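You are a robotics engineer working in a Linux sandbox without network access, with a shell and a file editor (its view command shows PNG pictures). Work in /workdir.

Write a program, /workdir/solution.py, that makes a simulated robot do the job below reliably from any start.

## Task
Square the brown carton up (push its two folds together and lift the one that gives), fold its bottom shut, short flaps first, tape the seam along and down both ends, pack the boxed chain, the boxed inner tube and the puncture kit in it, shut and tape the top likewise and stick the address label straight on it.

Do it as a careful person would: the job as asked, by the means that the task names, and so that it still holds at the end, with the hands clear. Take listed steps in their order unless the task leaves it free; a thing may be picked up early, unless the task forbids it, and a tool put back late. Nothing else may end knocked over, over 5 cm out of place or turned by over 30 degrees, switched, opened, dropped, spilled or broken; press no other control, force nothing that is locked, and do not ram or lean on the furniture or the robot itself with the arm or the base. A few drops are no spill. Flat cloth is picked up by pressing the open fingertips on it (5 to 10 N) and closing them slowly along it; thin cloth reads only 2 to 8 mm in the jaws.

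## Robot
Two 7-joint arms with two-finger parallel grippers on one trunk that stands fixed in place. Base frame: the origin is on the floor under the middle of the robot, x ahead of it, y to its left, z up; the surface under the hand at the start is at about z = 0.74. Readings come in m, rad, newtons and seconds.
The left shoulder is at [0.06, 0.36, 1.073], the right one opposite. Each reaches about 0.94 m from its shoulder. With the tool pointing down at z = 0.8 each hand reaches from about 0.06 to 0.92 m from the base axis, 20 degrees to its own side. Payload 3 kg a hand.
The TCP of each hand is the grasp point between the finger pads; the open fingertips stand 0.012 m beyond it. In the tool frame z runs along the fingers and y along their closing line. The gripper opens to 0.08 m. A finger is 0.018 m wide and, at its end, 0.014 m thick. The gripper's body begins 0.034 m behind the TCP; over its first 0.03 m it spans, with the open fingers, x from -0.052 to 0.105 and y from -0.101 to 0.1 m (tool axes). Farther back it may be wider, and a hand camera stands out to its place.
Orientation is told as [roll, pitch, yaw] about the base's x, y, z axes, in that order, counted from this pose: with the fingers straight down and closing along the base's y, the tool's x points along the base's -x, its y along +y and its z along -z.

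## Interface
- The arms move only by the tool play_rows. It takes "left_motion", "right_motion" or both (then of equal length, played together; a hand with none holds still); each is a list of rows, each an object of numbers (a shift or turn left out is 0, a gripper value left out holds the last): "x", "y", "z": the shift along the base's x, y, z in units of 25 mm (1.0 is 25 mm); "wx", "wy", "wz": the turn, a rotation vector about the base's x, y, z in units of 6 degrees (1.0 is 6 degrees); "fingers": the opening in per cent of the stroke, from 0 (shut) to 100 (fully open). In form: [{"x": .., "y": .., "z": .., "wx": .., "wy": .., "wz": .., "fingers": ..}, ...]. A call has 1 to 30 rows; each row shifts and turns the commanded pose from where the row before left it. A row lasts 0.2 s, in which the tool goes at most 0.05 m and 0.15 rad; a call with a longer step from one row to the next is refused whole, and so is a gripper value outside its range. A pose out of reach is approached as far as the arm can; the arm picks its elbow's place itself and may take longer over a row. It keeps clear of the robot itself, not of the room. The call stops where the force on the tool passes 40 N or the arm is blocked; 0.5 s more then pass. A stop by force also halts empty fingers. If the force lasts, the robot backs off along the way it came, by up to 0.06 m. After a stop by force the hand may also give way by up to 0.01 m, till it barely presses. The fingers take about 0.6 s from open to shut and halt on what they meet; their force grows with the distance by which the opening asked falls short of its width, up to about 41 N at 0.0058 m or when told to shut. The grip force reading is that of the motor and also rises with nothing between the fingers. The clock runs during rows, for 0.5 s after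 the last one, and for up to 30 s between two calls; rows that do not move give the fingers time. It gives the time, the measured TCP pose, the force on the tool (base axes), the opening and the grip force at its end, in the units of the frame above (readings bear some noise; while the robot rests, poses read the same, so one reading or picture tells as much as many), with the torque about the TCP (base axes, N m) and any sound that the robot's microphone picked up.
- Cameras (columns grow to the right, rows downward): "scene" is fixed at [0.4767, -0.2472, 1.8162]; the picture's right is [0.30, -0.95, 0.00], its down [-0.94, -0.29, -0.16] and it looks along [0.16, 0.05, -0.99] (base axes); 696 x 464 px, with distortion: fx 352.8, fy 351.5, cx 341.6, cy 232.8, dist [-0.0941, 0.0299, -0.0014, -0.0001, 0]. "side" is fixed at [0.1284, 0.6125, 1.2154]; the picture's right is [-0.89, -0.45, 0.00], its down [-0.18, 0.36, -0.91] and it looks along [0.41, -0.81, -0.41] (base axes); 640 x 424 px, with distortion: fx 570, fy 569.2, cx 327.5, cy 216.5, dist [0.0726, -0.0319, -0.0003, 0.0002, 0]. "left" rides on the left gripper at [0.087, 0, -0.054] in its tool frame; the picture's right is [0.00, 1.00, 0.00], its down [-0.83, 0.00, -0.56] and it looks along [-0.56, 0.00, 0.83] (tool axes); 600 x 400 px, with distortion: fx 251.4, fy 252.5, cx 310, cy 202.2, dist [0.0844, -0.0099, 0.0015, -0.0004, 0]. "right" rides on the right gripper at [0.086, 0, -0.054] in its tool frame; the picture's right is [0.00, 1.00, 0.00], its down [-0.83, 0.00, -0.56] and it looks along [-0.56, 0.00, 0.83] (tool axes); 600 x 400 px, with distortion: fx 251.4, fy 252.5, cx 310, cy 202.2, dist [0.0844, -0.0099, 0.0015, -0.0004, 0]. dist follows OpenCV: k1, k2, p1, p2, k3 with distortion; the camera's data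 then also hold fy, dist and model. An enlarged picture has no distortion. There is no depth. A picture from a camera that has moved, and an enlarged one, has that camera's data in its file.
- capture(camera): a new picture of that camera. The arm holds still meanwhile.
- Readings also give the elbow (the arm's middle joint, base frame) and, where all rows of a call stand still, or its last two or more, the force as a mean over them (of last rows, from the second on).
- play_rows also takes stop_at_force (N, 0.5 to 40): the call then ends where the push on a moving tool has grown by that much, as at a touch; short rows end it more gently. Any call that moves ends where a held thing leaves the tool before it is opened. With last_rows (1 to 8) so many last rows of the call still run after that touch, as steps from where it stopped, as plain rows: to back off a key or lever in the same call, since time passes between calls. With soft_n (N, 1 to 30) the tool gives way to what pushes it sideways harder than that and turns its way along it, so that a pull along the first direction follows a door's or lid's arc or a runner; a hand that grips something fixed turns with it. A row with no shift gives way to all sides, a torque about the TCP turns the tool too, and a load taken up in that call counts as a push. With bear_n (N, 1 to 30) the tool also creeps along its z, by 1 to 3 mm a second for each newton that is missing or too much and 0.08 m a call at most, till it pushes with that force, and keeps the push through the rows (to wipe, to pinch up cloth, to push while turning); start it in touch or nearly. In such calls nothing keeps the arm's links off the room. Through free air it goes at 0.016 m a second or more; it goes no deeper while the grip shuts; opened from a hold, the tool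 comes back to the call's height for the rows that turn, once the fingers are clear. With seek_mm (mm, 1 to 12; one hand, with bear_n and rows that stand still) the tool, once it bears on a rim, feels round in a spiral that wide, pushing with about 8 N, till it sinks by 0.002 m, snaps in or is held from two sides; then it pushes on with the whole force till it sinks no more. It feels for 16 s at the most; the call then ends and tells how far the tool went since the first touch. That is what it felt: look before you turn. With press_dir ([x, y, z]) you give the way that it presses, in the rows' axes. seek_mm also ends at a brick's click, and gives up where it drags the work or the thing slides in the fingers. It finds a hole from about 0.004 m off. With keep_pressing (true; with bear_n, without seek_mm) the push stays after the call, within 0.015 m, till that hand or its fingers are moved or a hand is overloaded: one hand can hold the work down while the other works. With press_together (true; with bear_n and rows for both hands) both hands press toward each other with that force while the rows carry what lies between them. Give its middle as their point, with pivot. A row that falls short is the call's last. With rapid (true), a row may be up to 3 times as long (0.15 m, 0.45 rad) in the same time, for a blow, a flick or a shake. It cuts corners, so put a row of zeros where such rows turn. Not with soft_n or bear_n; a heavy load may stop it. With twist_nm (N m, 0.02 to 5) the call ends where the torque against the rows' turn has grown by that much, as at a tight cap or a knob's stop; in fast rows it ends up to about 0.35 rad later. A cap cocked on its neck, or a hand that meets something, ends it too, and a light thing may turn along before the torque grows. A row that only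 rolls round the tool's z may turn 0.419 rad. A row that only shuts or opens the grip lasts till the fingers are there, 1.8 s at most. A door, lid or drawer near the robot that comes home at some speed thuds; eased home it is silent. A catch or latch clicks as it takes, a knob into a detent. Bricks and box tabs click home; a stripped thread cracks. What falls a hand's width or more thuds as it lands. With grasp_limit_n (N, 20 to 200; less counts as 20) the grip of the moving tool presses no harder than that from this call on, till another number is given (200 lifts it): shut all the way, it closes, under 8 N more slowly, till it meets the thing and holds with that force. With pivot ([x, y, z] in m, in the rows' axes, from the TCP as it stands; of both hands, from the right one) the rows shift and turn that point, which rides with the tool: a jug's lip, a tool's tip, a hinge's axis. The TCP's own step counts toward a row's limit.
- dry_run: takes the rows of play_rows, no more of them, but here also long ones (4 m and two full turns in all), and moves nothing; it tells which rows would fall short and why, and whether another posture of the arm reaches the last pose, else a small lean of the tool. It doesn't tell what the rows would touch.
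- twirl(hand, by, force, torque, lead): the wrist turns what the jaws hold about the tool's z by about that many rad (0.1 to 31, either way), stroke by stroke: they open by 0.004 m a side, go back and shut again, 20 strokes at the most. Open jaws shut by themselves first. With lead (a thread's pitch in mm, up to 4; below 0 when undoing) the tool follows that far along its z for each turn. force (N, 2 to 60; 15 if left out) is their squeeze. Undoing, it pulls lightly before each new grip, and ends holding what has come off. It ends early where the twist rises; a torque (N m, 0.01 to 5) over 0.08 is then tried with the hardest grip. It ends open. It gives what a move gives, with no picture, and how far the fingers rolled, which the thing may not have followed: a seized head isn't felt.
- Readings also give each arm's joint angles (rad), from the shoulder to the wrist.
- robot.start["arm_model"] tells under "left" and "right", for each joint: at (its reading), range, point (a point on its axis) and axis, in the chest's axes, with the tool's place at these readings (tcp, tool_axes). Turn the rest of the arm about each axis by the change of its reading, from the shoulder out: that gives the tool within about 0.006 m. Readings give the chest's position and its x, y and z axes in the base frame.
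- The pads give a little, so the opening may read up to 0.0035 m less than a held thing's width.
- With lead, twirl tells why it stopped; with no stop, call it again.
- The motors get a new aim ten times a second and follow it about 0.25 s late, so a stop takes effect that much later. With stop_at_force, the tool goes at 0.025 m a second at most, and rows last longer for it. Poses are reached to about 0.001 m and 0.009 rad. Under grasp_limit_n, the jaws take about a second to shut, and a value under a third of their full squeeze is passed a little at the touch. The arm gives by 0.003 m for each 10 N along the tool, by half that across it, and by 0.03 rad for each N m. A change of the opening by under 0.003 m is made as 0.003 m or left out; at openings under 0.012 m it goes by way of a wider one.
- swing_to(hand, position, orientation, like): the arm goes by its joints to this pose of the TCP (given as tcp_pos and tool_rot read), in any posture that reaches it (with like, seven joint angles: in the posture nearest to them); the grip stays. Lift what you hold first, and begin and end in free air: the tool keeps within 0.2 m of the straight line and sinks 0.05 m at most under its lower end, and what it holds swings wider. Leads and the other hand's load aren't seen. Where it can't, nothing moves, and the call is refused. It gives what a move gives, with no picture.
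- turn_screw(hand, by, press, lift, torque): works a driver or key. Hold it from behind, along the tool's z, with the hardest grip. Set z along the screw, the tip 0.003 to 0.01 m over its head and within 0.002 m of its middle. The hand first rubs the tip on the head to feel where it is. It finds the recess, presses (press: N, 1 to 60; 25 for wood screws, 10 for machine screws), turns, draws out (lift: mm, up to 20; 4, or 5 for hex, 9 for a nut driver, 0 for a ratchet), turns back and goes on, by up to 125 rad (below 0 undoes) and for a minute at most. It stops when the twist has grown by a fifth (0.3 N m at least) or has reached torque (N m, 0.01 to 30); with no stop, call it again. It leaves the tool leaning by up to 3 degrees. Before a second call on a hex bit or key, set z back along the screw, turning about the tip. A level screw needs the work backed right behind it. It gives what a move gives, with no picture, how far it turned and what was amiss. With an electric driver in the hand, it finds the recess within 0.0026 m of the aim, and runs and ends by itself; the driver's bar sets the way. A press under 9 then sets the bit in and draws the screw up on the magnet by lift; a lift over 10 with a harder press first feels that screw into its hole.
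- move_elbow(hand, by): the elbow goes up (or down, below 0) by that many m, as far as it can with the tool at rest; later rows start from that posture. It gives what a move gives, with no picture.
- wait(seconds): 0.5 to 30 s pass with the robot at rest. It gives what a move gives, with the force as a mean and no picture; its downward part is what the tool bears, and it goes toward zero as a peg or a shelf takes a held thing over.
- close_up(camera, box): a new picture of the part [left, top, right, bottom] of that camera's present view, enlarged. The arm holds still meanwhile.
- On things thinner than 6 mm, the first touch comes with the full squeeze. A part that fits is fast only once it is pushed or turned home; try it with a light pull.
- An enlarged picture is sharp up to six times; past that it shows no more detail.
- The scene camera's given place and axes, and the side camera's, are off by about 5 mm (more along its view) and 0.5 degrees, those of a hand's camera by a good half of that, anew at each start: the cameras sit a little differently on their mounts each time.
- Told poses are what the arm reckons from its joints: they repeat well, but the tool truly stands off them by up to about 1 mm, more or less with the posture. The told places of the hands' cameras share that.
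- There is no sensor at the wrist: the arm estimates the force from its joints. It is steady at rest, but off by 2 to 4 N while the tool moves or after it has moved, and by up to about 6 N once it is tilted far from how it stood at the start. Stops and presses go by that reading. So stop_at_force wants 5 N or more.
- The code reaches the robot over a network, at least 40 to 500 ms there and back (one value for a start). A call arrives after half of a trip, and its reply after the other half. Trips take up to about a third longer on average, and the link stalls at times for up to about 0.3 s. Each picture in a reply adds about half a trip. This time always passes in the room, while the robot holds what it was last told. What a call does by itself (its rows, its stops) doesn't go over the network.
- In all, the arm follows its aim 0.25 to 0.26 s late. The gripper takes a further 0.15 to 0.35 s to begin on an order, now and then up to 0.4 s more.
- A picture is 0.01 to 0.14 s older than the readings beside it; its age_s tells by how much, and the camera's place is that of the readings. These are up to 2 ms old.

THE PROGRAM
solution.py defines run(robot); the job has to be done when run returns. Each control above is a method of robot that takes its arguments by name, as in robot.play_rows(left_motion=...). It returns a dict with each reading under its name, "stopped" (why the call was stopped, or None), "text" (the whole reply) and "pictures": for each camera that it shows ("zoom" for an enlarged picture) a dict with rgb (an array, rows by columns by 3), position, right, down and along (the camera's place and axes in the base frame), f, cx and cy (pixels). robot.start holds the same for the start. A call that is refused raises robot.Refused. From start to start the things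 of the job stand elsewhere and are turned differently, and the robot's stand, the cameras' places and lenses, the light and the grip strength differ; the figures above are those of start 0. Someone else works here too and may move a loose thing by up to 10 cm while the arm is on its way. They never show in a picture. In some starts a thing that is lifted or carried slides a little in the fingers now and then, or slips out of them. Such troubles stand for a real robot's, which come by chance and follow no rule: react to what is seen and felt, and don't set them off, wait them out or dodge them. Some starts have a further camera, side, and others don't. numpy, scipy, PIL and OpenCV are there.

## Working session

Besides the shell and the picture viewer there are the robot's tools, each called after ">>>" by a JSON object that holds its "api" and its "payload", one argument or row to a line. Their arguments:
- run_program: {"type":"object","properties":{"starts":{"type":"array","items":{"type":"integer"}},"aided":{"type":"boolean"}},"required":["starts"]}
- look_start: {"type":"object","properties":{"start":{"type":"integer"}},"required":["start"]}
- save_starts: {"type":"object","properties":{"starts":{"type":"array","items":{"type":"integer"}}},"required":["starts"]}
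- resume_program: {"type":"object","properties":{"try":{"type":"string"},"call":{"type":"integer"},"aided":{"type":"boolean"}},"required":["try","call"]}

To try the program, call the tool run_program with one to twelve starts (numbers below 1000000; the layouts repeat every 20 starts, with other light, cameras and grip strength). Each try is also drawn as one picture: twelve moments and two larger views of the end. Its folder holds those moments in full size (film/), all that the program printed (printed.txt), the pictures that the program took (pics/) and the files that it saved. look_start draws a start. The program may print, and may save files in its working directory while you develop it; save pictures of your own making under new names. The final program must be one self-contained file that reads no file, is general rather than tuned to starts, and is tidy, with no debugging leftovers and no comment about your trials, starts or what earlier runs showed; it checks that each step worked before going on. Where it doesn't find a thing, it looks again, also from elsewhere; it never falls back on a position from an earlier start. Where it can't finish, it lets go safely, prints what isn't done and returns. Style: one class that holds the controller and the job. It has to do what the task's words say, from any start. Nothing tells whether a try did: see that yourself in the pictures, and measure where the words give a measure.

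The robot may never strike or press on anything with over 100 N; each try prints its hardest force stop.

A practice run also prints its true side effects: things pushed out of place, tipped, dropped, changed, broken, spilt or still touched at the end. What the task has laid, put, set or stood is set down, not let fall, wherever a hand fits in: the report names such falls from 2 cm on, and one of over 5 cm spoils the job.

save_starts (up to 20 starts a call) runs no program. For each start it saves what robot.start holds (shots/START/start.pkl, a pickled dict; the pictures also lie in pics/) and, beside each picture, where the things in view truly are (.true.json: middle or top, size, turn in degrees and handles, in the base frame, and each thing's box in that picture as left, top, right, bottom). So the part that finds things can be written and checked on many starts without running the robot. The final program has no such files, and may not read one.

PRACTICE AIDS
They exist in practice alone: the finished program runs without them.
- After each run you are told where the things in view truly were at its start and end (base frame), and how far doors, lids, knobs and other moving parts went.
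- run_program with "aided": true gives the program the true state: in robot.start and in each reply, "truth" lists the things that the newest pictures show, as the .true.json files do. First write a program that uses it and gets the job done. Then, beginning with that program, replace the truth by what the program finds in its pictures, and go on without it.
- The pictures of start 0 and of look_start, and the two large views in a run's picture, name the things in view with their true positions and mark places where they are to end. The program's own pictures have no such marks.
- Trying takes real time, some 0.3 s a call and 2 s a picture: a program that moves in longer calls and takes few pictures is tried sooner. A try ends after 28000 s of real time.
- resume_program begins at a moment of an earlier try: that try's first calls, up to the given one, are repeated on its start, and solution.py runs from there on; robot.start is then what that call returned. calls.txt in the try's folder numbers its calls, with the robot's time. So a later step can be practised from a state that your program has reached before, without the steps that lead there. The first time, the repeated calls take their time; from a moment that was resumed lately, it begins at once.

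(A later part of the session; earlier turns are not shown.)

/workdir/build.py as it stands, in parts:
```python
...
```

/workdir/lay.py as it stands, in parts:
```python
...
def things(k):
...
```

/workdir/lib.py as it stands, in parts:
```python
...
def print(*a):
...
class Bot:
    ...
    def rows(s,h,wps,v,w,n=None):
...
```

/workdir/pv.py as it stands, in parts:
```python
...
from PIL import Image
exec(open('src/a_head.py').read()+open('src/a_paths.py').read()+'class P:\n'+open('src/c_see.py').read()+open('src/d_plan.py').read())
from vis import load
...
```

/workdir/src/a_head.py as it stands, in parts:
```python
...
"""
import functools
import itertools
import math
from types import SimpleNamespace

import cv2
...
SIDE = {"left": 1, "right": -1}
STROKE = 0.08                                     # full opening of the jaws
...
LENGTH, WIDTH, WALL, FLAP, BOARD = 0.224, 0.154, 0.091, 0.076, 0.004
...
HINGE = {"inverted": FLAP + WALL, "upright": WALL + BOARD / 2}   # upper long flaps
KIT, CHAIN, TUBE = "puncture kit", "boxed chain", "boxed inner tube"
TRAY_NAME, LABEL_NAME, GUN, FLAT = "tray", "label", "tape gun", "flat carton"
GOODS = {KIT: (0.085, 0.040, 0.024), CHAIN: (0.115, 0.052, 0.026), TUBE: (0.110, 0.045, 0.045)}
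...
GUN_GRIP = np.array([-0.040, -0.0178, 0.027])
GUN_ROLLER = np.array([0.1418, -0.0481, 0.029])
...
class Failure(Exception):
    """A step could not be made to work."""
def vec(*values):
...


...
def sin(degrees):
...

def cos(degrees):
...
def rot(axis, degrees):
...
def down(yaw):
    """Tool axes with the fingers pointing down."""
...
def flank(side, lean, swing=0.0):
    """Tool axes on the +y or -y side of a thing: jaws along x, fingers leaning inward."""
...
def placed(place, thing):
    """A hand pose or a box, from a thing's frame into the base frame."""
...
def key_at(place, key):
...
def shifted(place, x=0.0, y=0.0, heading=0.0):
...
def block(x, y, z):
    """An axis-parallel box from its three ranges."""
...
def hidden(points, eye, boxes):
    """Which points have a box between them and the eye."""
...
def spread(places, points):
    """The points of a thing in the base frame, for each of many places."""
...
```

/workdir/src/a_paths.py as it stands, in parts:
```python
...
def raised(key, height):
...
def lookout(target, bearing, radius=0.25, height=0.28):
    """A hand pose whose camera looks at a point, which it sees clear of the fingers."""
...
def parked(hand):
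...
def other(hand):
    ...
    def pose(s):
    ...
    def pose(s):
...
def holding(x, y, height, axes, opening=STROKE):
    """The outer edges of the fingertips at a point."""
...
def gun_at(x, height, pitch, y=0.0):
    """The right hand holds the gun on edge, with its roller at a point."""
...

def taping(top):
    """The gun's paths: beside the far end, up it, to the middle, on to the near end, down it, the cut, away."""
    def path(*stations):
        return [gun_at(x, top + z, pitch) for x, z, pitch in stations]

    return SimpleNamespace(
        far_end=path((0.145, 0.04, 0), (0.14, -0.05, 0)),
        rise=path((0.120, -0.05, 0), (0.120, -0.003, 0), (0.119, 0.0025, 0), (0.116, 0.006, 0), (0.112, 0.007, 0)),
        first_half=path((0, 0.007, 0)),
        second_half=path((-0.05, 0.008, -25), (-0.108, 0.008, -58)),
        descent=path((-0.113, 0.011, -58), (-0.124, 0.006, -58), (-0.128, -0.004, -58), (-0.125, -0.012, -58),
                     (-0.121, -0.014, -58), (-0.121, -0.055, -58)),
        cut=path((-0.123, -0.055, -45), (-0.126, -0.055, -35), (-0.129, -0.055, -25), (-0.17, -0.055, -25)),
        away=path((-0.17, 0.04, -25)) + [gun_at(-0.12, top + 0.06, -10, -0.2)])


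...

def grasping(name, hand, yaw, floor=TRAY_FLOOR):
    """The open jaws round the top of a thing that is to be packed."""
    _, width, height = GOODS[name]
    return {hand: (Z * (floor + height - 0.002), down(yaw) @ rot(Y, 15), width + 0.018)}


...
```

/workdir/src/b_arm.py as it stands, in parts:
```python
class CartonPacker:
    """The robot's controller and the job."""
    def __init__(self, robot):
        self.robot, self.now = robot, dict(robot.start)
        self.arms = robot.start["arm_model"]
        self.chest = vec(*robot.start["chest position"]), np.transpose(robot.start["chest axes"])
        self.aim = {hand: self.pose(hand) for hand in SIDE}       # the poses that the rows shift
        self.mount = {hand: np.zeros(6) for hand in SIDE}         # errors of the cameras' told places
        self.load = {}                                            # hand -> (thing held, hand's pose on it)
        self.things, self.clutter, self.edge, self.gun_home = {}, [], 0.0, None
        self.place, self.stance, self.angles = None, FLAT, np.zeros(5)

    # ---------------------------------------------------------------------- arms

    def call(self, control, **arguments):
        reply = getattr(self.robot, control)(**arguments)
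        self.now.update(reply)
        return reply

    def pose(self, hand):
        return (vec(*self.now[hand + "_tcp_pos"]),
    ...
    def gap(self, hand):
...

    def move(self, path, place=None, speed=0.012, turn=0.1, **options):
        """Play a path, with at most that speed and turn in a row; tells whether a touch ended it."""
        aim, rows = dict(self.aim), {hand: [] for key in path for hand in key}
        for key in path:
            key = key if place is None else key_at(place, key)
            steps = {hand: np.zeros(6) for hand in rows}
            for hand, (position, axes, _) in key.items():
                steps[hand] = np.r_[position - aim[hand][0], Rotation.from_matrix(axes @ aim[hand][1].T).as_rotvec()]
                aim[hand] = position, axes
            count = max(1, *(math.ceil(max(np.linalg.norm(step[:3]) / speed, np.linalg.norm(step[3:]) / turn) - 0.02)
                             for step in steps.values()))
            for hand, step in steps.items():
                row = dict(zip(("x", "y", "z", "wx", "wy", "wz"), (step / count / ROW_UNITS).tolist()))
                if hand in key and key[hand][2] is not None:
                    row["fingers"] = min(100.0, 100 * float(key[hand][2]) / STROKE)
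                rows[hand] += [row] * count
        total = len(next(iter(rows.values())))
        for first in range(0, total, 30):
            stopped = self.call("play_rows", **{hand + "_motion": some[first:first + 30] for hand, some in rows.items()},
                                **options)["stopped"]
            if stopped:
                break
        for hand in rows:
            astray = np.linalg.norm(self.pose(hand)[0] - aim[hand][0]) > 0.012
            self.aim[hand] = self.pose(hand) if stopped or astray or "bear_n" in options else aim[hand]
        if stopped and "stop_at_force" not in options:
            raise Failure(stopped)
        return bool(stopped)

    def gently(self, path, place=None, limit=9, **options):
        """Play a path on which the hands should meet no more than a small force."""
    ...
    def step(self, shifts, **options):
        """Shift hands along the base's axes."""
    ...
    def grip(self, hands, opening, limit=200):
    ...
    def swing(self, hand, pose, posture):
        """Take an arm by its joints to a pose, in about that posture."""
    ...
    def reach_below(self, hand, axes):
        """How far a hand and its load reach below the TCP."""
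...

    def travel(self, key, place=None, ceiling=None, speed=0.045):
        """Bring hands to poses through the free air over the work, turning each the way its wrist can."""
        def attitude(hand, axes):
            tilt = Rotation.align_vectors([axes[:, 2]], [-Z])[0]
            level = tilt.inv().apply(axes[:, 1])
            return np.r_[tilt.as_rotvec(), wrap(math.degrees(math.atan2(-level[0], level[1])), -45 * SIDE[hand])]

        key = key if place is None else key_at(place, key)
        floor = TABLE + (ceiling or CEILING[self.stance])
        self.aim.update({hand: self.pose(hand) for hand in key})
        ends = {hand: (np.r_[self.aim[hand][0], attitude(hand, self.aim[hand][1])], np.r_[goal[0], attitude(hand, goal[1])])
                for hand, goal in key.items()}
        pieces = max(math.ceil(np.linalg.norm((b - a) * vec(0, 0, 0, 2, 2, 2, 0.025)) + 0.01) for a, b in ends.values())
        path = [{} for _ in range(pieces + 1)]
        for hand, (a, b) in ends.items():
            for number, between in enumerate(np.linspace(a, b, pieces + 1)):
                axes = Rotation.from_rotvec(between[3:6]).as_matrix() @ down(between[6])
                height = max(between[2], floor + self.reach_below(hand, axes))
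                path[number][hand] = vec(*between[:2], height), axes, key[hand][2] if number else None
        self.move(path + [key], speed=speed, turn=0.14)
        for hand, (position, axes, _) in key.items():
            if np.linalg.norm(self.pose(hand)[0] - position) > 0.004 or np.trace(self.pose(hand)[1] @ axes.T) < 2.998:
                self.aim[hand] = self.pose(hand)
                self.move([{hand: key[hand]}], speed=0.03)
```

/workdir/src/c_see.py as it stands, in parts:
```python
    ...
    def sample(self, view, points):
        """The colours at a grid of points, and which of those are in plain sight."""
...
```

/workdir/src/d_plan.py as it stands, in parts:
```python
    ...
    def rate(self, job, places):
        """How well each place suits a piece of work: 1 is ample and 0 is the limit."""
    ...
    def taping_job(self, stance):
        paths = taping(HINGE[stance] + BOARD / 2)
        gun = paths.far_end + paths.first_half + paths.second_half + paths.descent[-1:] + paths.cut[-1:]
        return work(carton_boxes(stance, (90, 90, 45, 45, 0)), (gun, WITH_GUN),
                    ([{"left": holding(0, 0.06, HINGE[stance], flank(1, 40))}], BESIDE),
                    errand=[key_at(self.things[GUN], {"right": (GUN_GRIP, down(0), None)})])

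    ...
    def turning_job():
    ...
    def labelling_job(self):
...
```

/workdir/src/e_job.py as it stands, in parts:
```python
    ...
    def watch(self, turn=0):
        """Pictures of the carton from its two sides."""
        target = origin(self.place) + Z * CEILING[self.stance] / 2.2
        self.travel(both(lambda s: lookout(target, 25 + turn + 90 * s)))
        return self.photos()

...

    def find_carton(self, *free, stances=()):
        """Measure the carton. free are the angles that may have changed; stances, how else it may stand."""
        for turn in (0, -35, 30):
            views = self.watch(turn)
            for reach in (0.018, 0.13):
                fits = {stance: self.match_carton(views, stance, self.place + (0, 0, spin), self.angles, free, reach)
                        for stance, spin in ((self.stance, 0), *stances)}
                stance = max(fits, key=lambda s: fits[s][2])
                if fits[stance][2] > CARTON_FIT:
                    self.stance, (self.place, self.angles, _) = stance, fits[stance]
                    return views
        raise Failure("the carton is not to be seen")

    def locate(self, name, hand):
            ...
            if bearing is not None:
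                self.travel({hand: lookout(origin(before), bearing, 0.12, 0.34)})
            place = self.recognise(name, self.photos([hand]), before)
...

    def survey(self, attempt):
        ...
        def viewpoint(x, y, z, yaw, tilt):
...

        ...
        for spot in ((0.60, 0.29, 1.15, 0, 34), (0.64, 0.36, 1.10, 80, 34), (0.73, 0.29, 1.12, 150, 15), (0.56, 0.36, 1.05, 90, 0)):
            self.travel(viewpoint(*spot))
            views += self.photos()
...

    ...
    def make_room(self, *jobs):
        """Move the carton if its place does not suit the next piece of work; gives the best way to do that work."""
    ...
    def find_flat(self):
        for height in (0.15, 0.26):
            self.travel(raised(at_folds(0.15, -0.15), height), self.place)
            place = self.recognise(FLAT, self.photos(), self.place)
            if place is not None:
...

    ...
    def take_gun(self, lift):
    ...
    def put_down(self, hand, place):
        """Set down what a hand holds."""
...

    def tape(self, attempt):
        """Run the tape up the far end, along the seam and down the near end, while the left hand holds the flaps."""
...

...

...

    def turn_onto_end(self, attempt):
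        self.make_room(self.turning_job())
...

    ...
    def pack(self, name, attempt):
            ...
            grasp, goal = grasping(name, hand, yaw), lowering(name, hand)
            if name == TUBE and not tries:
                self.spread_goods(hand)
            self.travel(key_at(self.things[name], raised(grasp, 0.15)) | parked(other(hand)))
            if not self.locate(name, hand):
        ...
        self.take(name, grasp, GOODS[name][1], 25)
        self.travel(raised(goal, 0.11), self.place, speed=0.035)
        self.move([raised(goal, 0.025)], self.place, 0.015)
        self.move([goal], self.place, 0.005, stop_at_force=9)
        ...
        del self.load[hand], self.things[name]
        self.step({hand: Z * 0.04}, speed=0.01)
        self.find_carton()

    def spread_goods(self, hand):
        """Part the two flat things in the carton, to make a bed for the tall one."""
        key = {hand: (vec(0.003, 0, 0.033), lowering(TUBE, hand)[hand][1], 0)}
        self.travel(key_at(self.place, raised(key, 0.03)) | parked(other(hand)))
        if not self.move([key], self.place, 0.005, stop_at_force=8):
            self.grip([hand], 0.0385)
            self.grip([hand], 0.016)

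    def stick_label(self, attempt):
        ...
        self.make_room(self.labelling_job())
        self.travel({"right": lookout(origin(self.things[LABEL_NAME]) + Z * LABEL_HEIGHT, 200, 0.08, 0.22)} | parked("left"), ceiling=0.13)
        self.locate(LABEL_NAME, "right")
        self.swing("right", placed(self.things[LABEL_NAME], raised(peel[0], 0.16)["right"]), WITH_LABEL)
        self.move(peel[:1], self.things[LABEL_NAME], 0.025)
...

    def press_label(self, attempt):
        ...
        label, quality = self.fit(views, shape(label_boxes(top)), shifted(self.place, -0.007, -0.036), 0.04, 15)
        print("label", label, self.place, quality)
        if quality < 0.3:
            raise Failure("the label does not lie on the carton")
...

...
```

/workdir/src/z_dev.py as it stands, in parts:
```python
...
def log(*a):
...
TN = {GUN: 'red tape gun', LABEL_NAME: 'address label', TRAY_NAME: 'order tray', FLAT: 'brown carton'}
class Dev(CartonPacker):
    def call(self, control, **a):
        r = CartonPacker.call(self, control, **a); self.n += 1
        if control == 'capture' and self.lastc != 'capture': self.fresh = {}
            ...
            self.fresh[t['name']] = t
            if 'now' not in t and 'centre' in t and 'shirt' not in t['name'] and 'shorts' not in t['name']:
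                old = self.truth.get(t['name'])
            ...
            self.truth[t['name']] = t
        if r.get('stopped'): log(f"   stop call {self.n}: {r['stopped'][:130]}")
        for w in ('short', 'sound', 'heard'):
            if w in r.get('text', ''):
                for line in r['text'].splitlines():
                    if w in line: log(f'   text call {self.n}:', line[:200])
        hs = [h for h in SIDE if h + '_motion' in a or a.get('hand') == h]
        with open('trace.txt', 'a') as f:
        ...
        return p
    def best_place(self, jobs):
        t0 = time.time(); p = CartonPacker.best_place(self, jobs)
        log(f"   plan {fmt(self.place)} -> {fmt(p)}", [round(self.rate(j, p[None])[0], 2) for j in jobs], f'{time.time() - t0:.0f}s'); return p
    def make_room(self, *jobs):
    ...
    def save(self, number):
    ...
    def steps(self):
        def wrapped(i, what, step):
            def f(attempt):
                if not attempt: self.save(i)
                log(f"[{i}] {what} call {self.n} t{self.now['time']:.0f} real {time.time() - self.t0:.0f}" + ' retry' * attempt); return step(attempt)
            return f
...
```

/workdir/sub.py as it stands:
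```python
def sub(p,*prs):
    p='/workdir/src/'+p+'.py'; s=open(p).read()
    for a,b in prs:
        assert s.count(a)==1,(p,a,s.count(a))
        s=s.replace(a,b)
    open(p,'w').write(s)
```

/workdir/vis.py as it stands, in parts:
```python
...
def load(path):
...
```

```bash
cd /workdir && python3 - <<'E'
import re
for k in (0,):
    for l in open(f'runs/049_start{k}/trace.txt'):
        q=re.findall(r' ([lr]) p\[([^\]]*)\] F\[[^\]]*\] g\S+ q\[([^\]]*)\]',l)
        if q and ' travel ' in l: print(l.split()[0],l.split()[4][:9],*[f"{h} ({' '.join(f'{float(x):.2f}' for x in p.split())}) [{' '.join(f'{float(x):.1f}' for x in j.split())}]" for h,p,j in q])
E
```

```text
1 survey l (0.64 0.16 1.06) [0.2 0.7 0.1 1.1 0.1 1.9 0.3] r (0.64 -0.42 1.06) [-0.1 0.6 0.0 1.3 -0.1 1.9 -0.1]
4 survey l (0.65 0.19 1.01) [0.3 0.5 0.2 1.6 -0.6 1.5 -0.8] r (0.65 -0.45 1.01) [-0.1 0.3 0.1 1.9 -0.7 1.2 -1.1]
7 survey l (0.67 0.12 1.04) [0.0 0.3 0.4 1.8 -0.4 0.9 -2.0] r (0.67 -0.39 1.04) [-0.3 0.1 0.2 2.1 -0.2 0.7 -2.5]
10 survey l (0.56 0.14 1.00) [0.0 0.1 0.4 2.2 -0.0 0.9 -1.1] r (0.56 -0.40 1.00) [-0.3 -0.0 0.2 2.3 0.0 0.8 -1.7]
13 take_gun r (0.44 -0.52 0.91) [-0.6 -0.1 0.1 2.7 0.0 0.6 1.1]
23 find_flat l (0.53 -0.10 0.90) [0.3 0.5 0.5 1.9 -0.2 0.7 -0.9] r (0.47 -0.41 0.91) [-0.5 -0.1 0.3 2.7 0.2 0.6 -1.7]
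26 square_up l (0.54 -0.06 0.78) [0.3 0.7 0.4 1.9 -0.2 0.5 -0.9] r (0.46 -0.46 0.79) [-0.6 0.3 0.3 2.7 -0.1 0.2 -1.6]
34 watch l (0.43 -0.14 1.08) [0.3 0.1 0.7 2.0 -0.0 0.8 -0.2] r (0.56 -0.42 1.08) [-0.7 -0.1 0.5 2.1 0.3 1.3 -2.3]
37 tumble l (0.52 -0.13 0.88) [-0.1 0.9 0.9 2.1 -0.2 -0.3 -1.4] r (0.46 -0.43 0.88) [-0.7 0.1 0.3 2.7 1.4 0.9 -3.3]
43 watch l (0.43 -0.14 1.11) [-0.0 0.1 1.0 2.0 -0.0 0.8 -0.2] r (0.56 -0.41 1.11) [-0.6 -0.1 0.4 2.0 0.3 1.4 -2.3]
46 fold_shor l (0.53 -0.10 1.01) [0.2 0.5 0.7 1.7 -0.3 1.1 0.8] r (0.46 -0.46 1.01) [-0.8 -0.4 0.6 2.6 0.3 0.9 -0.3]
50 watch l (0.43 -0.14 1.11) [-0.1 0.1 1.0 2.0 -0.0 0.8 -0.2] r (0.55 -0.41 1.11) [-0.6 -0.1 0.4 2.0 0.3 1.4 -2.3]
53 pinch_and l (0.38 0.38 1.08) [-0.3 -0.8 0.2 2.7 0.2 1.2 -1.2] r (0.57 -0.29 1.01) [-0.5 -0.1 0.6 2.3 0.0 0.9 -1.3]
60 watch l (0.52 0.02 1.11) [-0.1 -0.1 0.7 2.1 0.3 0.9 -0.7] r (0.64 -0.26 1.11) [-0.6 0.2 0.7 1.8 0.1 1.3 -1.9]
63 fold_long l (0.57 -0.01 1.02) [-0.1 0.2 0.7 2.1 0.6 0.6 -1.3] r (0.59 -0.23 1.02) [-0.6 0.1 0.7 2.1 0.6 1.0 -1.9]
68 watch l (0.52 0.02 1.11) [-0.0 -0.1 0.6 2.1 0.3 0.9 -0.7] r (0.65 -0.26 1.11) [-0.6 0.2 0.7 1.7 0.1 1.3 -1.9]
71 tape l (0.53 -0.13 1.00) [0.4 0.4 0.5 1.9 -0.9 0.8 1.6] r (0.38 -0.50 1.08) [-0.9 -0.7 0.4 2.6 0.3 1.2 -1.7]
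73 take_gun r (0.44 -0.58 0.91) [-2.0 -0.2 1.5 2.6 0.4 0.6 0.7]
79 tape r (0.76 -0.10 1.13) [-2.5 -0.8 2.3 1.4 2.0 1.9 1.2]
91 put_down r (0.44 -0.52 0.80) [-1.3 0.4 0.8 2.6 -0.8 0.3 1.7]
96 watch l (0.53 0.02 1.10) [-1.2 0.3 1.9 2.1 -0.1 0.8 -0.5] r (0.61 -0.30 1.06) [-0.9 0.1 1.0 2.0 0.1 1.2 -1.4]
97 watch l (0.52 0.01 1.11) [-1.2 0.2 1.9 2.1 -0.1 0.9 -0.4] r (0.65 -0.26 1.11) [-0.8 0.3 1.1 1.7 -0.0 1.3 -1.8]
100 clamp_and l (0.57 -0.01 0.88) [-0.4 0.8 1.0 2.1 -0.0 0.3 -1.0] r (0.61 -0.23 0.88) [-0.8 0.7 0.9 2.0 0.1 0.9 -1.7]
105 watch l (0.47 -0.04 1.11) [-0.6 -0.3 1.2 2.1 0.5 0.9 -0.7] r (0.59 -0.31 1.11) [-1.8 -0.0 1.8 1.9 0.3 1.3 -2.1]
108 tumble l (0.55 -0.06 0.88) [-0.2 1.2 1.0 1.4 0.2 1.4 -0.8] r (0.52 -0.29 0.88) [-2.5 -0.8 2.2 1.9 1.1 2.1 -1.8]
114 watch l (0.47 -0.04 1.11) [-1.2 0.2 2.0 2.1 -0.1 0.8 -0.3] r (0.59 -0.31 1.11) [-1.7 -0.3 1.5 1.9 0.6 1.4 -2.3]
117 tumble l (0.54 -0.06 0.88) [-2.3 -1.1 2.5 1.3 1.4 2.0 -1.2] r (0.51 -0.29 0.88) [-2.5 -0.9 2.2 1.9 1.1 2.1 -1.8]
123 watch l (0.50 -0.04 1.08) [-1.0 -0.7 1.5 2.0 0.9 1.1 -1.0] r (0.62 -0.32 1.08) [-1.9 -0.6 1.6 1.8 0.8 1.5 -2.5]
126 splay l (0.57 -0.13 0.95) [-2.1 -0.6 2.8 1.7 0.7 0.8 -1.4] r (0.55 -0.24 0.94) [-1.5 -0.7 1.6 2.3 1.2 1.1 -2.1]
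130 watch l (0.50 -0.04 1.08) [-1.2 -0.1 1.9 2.1 0.2 0.8 -0.6] r (0.62 -0.32 1.08) [-2.2 -0.2 2.2 1.9 0.4 1.3 -2.2]
```

```bash
cd /workdir
python3 - <<'E'
from sub import sub
s=open('src/a_paths.py').read()
a=s.index('def taping(top):'); b=s.index('def grasping(')
s=s[:a]+'''def taping(stance, lift=0.0):
    """The gun's paths: beside the far end, up it, to the middle, on to the near end, down it, the cut, away.

    On the upright carton the tails stop half way down, where those of the bottom begin.
    """
    def path(*stations):
        return [gun_at(x, HINGE[stance] + BOARD / 2 + lift + z, pitch) for x, z, pitch in stations]

    start, end = (-0.056, -0.053) if stance == "inverted" else (-0.044, -0.039)
    return SimpleNamespace(
        far_end=path((0.148, 0.04, 0), (0.142, start, 0), (0.1225, start, 0)),
        rise=path((0.1225, start, 0), (0.1225, 0, 0), (0.1235, 0.008, 0), (0.119, 0.014, 0), (0.106, 0.0145, 0), (0.104, 0.008, 0)),
        first_half=path((0, 0.008, 0)),
        second_half=path(*((x, 0.008, x * 58 / 0.108) for x in np.linspace(0, -0.108, 13))),
        descent=path((-0.113, 0.011, -58), (-0.124, 0.006, -58), (-0.128, -0.004, -58), (-0.125, -0.012, -58),
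                     (-0.1215, -0.014, -58), (-0.1215, end, -58)),
        cut=path((-0.122, end, -51), (-0.123, end, -44), (-0.125, end, -36), (-0.127, end, -30), (-0.128, end, -23)),
        away=path((-0.17, end, -30), (-0.17, 0.04, -25)))


def lowering(name, hand):
    """Where a hand lets go of a thing in the carton: the kit at the near end, the other two stacked in the middle."""
    x, floor, roll = {KIT: (-0.033, 0.008, 28), CHAIN: (0.001, 0.005, 0), TUBE: (0.001, 0.031, 0)}[name]
    _, width, height = GOODS[name]
    z = floor + (height - 0.002) * cos(roll) + width / 2 * sin(roll)
    return {hand: (vec(x, 0, z), rot(Y, roll) @ down(-90 * SIDE[hand]) @ rot(Y, 15), None)}


'''+s[b:]
open('src/a_paths.py','w').write(s)
sub('d_plan',("paths = taping(HINGE[stance] + BOARD / 2)","paths = taping(stance)"),
("gun = paths.far_end + paths.first_half + paths.second_half + paths.descent[-1:] + paths.cut[-1:]",
 "gun = paths.far_end[:2] + paths.second_half[::6] + paths.descent[-1:] + paths.away[:1]"))
sub('a_head',("import math\n","import math\nimport re\n"))
sub('b_arm',
('''        self.now.update(reply)
        return reply
''','''        self.now.update(reply)
        self.cuts += len(re.findall(r"\\bsnap\\b", reply.get("text", "")))
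        return reply
'''),
('''        self.place, self.stance, self.angles = None, FLAT, np.zeros(5)
''','''        self.place, self.stance, self.angles = None, FLAT, np.zeros(5)
        self.cuts = 0                                             # how often the tape was heard to part
'''),
('''    def move(self, path, place=None, speed=0.012, turn=0.1, **options):
        """Play a path, with at most that speed and turn in a row; tells whether a touch ended it."""
''','''    def move(self, path, place=None, speed=0.012, turn=0.1, slack=0.006, **options):
        """Play a path, with at most that speed and turn in a row; tells whether a touch ended it."""
'''),
('''        total = len(next(iter(rows.values())))
        for first in range(0, total, 30):
            stopped = self.call("play_rows", **{hand + "_motion": some[first:first + 30] for hand, some in rows.items()},
                                **options)["stopped"]
            if stopped:
                break
        for hand in rows:
            astray = np.linalg.norm(self.pose(hand)[0] - aim[hand][0]) > 0.012
            self.aim[hand] = self.pose(hand) if stopped or astray or "bear_n" in options else aim[hand]
        if stopped and "stop_at_force" not in options:
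            raise Failure(stopped)
        return bool(stopped)
''','''        short = {}
        for first in range(0, len(next(iter(rows.values()))), 30):
            reply = self.call("play_rows", **{hand + "_motion": some[first:first + 30] for hand, some in rows.items()}, **options)
            for hand, line in re.findall(r"(left|right) hand out of reach(.*)", reply["text"]):
                short[hand] = max(map(float, re.findall(r"short by ([\\d.]+) m", line)), default=0.0)
            stopped = reply["stopped"] or ("a pose is out of reach" if max(short.values(), default=0) > slack else None)
            if stopped:
                break
        for hand in rows:
            self.aim[hand] = self.pose(hand) if stopped or hand in short or "bear_n" in options else aim[hand]
        if stopped and "as much as was asked" not in stopped:
            raise Failure(stopped)
        return bool(stopped)
'''),
('''    def travel(self, key, place=None, ceiling=None, speed=0.045):
''','''    def travel(self, key, place=None, ceiling=None, speed=0.045, slack=0.008):
'''),
('''        self.move(path + [key], speed=speed, turn=0.14)
        for hand, (position, axes, _) in key.items():
            if np.linalg.norm(self.pose(hand)[0] - position) > 0.004 or np.trace(self.pose(hand)[1] @ axes.T) < 2.998:
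                self.aim[hand] = self.pose(hand)
                self.move([{hand: key[hand]}], speed=0.03)
''','''        self.move(path, speed=speed, turn=0.14, slack=0.1)
        for hand in key:
            if abs(self.now[hand + "_joint angles"][2]) > 1.15 and hand not in self.load:
                self.raise_elbow(hand, floor)
        self.move([path[-1], key], speed=speed, turn=0.14, slack=slack)

    def raise_elbow(self, hand, floor):
        """Undo the drift of an elbow that has swung far to one side."""
        position, axes = self.pose(hand)
        position[2] = max(position[2], floor + self.reach_below(hand, axes) + 0.05)
        self.move([{hand: (position, axes, None)}], speed=0.04, slack=0.1)
        joints = self.now[hand + "_joint angles"]
        with contextlib.suppress(self.robot.Refused):
            self.swing(hand, self.pose(hand), (0, 0.3, 0.2, joints[3], 0, *joints[5:]))
'''))
sub('a_head',("import functools\n","import contextlib\nimport functools\n"))
s=open('src/e_job.py').read()
a=s.index('    def tape(self, attempt):'); b=s.index('    def turn_onto_end(')
s=s[:a]+'''    def roller_lag(self):
        """How far the gun's roller stays behind where it was sent, along the carton's axes."""
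        there, sent = (p + axes @ down(0).T @ (GUN_ROLLER - GUN_GRIP) for p, axes in (self.pose("right"), self.aim["right"]))
        return (there - sent) @ rot(Z, self.place[2])

    def tape(self, attempt):
        """Run the tape up the far end, along the seam and down the near end, while the left hand holds the flaps."""
        def hold(height, opening):
            return {"left": holding(-0.06, 0, top + height, rot(Y, -30) @ down(0), opening)}

        def steady(y, height):
            return {"left": holding(0, y, top + height, flank(1, 40))}

        top, paths = HINGE[self.stance] + BOARD / 2, taping(self.stance)
        self.make_room(self.taping_job(self.stance), self.turning_job() if self.stance == "inverted" else self.labelling_job())
        self.travel(key_at(self.place, hold(0.08, STROKE)) | parked("right"))
        self.move([hold(0.03, STROKE), hold(-0.005, 0.062)], self.place, 0.008)
        self.take_gun(0.04)
        self.travel(paths.far_end[0], self.place, top + 0.02, 0.035)
        self.move(paths.far_end[1:2], self.place, 0.02)
        place, cuts = self.place, self.cuts
        for _ in range(4):
            self.move(paths.far_end[2:], place, 0.005)
            lag = self.roller_lag()[0]
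            place = shifted(place, max(lag, 0) - 0.005)
            if lag > 0.002:
                break
        else:
            raise Failure("the gun found no wall")
        self.move(paths.rise, place, 0.005)
        paths = taping(self.stance, np.clip(self.roller_lag()[2] - 0.003, -0.003, 0.01))
        self.move(paths.rise[-1:] + paths.first_half, place, 0.009)
        self.move([raised(hold(0, None), 0.03)], place, 0.01)
        position, axes, _ = hold(0.06, None)["left"]
        self.move([{"left": (position + vec(-0.03, 0.17, 0), axes, None)}, steady(0.17, 0.05), steady(0.06, 0.02)], place, 0.035, 0.14)
        self.move([steady(0.06, -0.004)], place, 0.006)
        self.move(paths.second_half, place, 0.012, 0.09)
        self.move(paths.descent, place, 0.005)
        parted, cuts = self.cuts > cuts, self.cuts
        for keys in (paths.cut[:3], paths.cut[3:4], paths.cut[4:]):
            if self.cuts == cuts:
                self.move(keys, place, 0.006, 0.06)
        self.move(paths.away, place, 0.02)
        self.move([steady(0.06, 0.03), steady(0.2, 0.13)], place, 0.025)
        self.put_down("right", self.gun_home)
        self.angles[:4] = 90
        if not self.tape_is_whole(self.find_carton(turns=(25, 10, 40))):
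            raise Failure("the tape does not cover the seam and both ends")

    def tape_is_whole(self, views):
        """Whether the middle of the top and of both ends differs in colour, all along, from the card beside it."""
        top, end = HINGE[self.stance] + BOARD / 2, (LENGTH + BOARD) / 2
        line = np.array([(x, 0, top) for x in np.linspace(-0.1, 0.1, 21)]
                        + [(s * end, 0, top - z) for s in (1, -1) for z in (0.018, 0.026, 0.034)])
        contrast = np.zeros(len(line))
        for view in views:
            points = spread(self.place[None], (line[:, None] + np.outer((-0.01, 0.01, -0.042, 0.042), Y)).reshape(-1, 3))[0]
            rgb, seen = self.sample(view, points.reshape(-1, 4, 3))
            seen &= ~hidden(points, view.eye, [placed(self.place, block((-0.113, 0.113), (-0.078, 0.078), (0, top - 0.001)))]).reshape(-1, 4)
            warmth = np.log((rgb[..., 0] + 8.0) / (rgb[..., 2] + 8.0))
            contrast = np.maximum(contrast, abs(warmth[:, :2].mean(1) - warmth[:, 2:].mean(1)) * seen.all(1))
        self.contrast = contrast
        return contrast.min() > 0.15

'''+s[b:]
open('src/e_job.py','w').write(s)
sub('e_job',
('''    def find_carton(self, *free, stances=()):''','''    def find_carton(self, *free, stances=(), turns=(0, -35, 30)):'''),
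("for turn in (0, -35, 30):","for turn in turns:"),
("lookout(target, 25 + turn + 90 * s)))","lookout(target, 25 + turn + 90 * s)), slack=0.1)"),
("bearing, 0.12, 0.34)})","bearing, 0.12, 0.34)}, slack=0.1)"),
("self.travel(viewpoint(*spot))","self.travel(viewpoint(*spot), slack=0.1)"),
("height), self.place)\n            place = self.recognise","height), self.place, slack=0.1)\n            place = self.recognise"),
('| parked("left"), ceiling=0.13)\n        self.locate','| parked("left"),\n                    ceiling=0.13, slack=0.1)\n        self.locate'),
('''            if name == TUBE and not tries:
                self.spread_goods(hand)
''',''),
('''        self.travel(raised(goal, 0.11), self.place, speed=0.035)
''','''        self.travel(raised(goal, 0.08), self.place, speed=0.035)
'''),
('''        self.step({hand: Z * 0.04}, speed=0.01)
        self.find_carton()
''','''        self.step({hand: Z * 0.04}, speed=0.01)
        if name == KIT:
            self.push_kit_aside(hand)
        self.find_carton()
'''),
('''    def spread_goods(self, hand):
        """Part the two flat things in the carton, to make a bed for the tall one."""
        key = {hand: (vec(0.003, 0, 0.033), lowering(TUBE, hand)[hand][1], 0)}
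        self.travel(key_at(self.place, raised(key, 0.03)) | parked(other(hand)))
        if not self.move([key], self.place, 0.005, stop_at_force=8):
            self.grip([hand], 0.0385)
            self.grip([hand], 0.016)
''','''    def push_kit_aside(self, hand):
        """Open the fingers in the middle of the carton, which clears it for the other things."""
        key = {hand: (vec(0.001, 0, 0.033), lowering(CHAIN, hand)[hand][1], 0)}
        self.travel(raised(key, 0.03), self.place)
        self.gently([key], self.place)
        for opening in (0.04, 0.055, 0.072, 0.05):
            self.grip([hand], opening)
'''),
("        print(\"label\", label, self.place, quality)\n",""))
sub('z_dev',
('''        for w in ('short', 'sound', 'heard'):
            if w in r.get('text', ''):
                for line in r['text'].splitlines():
                    if w in line: log(f'   text call {self.n}:', line[:200])
''','''        for line in r.get('text', '').splitlines():
            if 'short by' in line or ('heard' in line and line.replace('heard:', '').replace('rip', '').strip(' ,')): log(f'   text call {self.n} {sys._getframe(2).f_code.co_name}:', line[:20], line[20:].replace('out of reach, approached as far as the arm can', '')[-150:])
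        if control == 'swing_to': log(f"   swing {self.n} {a['hand']} -> {np.round(r[a['hand'] + '_joint angles'], 1)}")
        self.holds = {h: v for h, v in getattr(self, 'holds', {}).items() if h in self.load}
        for h, (name, _) in self.load.items():
            t = [t for t in r.get('truth') or [] if t['name'] == TN.get(name, name)]
            if t:
                p, ax = self.pose(h); rel = np.r_[(vec(*t[0]['centre']) - p) @ ax * 1000, self.gap(h) * 1000]
                if h in self.holds and np.linalg.norm(rel - self.holds[h]) > 4: log(f'   SLIDE {self.n} {name} {np.round(self.holds[h], 1)} -> {np.round(rel, 1)} yaw {t[0]["yaw"]} tilt {t[0]["tilt"]}'); self.holds[h] = rel
                self.holds.setdefault(h, rel)
'''),
("log(f\"   stop call {self.n}: {r['stopped'][:130]}\")","'as much as was asked' in r['stopped'] and sys._getframe(2).f_code.co_name in ('put_down', 'square_up') or log(f\"   stop call {self.n} {sys._getframe(2).f_code.co_name}: {r['stopped'][:130]}\")"),
(" and 'shorts' not in t['name']"," and 'shorts' not in t['name'] and not (t['name'] == 'address label' and self.stepno == 15)"),
("                if not attempt: self.save(i)\n","                self.stepno = i\n                if not attempt: self.save(i)\n"),
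("    def best_place(self, jobs):",'''    def roller_lag(self):
        l = CartonPacker.roller_lag(self); log('   lag', np.round(l * 1000, 1), self.now['right_force']); return l
    def tape_is_whole(self, views):
        ok = CartonPacker.tape_is_whole(self, views); log('   tape', ok, f'seam {self.contrast[:21].min():.2f}', np.round(self.contrast[21:], 2)); return ok
    def best_place(self, jobs):'''),
("[round(self.rate(j, p[None])[0], 2) for j in jobs]","np.round([self.rate(j, p[None])[0] for j in jobs], 2)"),
("class Dev(CartonPacker):\n","class Dev(CartonPacker):\n    stepno = 0; cuts = 0\n"))
E
cat > lg.sh <<'E'
#!/bin/bash
# lg.sh run : brief logs
for d in /workdir/runs/$1*; do echo "== $(basename $d)"; grep -v '^   room\|^   swing\|^   plan\|^   rec.*err\|^   see' $d/log.txt | cat - <(grep 'BAD' $d/log.txt) | awk '/^\[/{s=$1; next} {print s,$0}' | sed 's/  */ /g' | cut -c1-${2:-210}; done
E
chmod +x lg.sh; python3 build.py dev
```

```text
1601 lines
```

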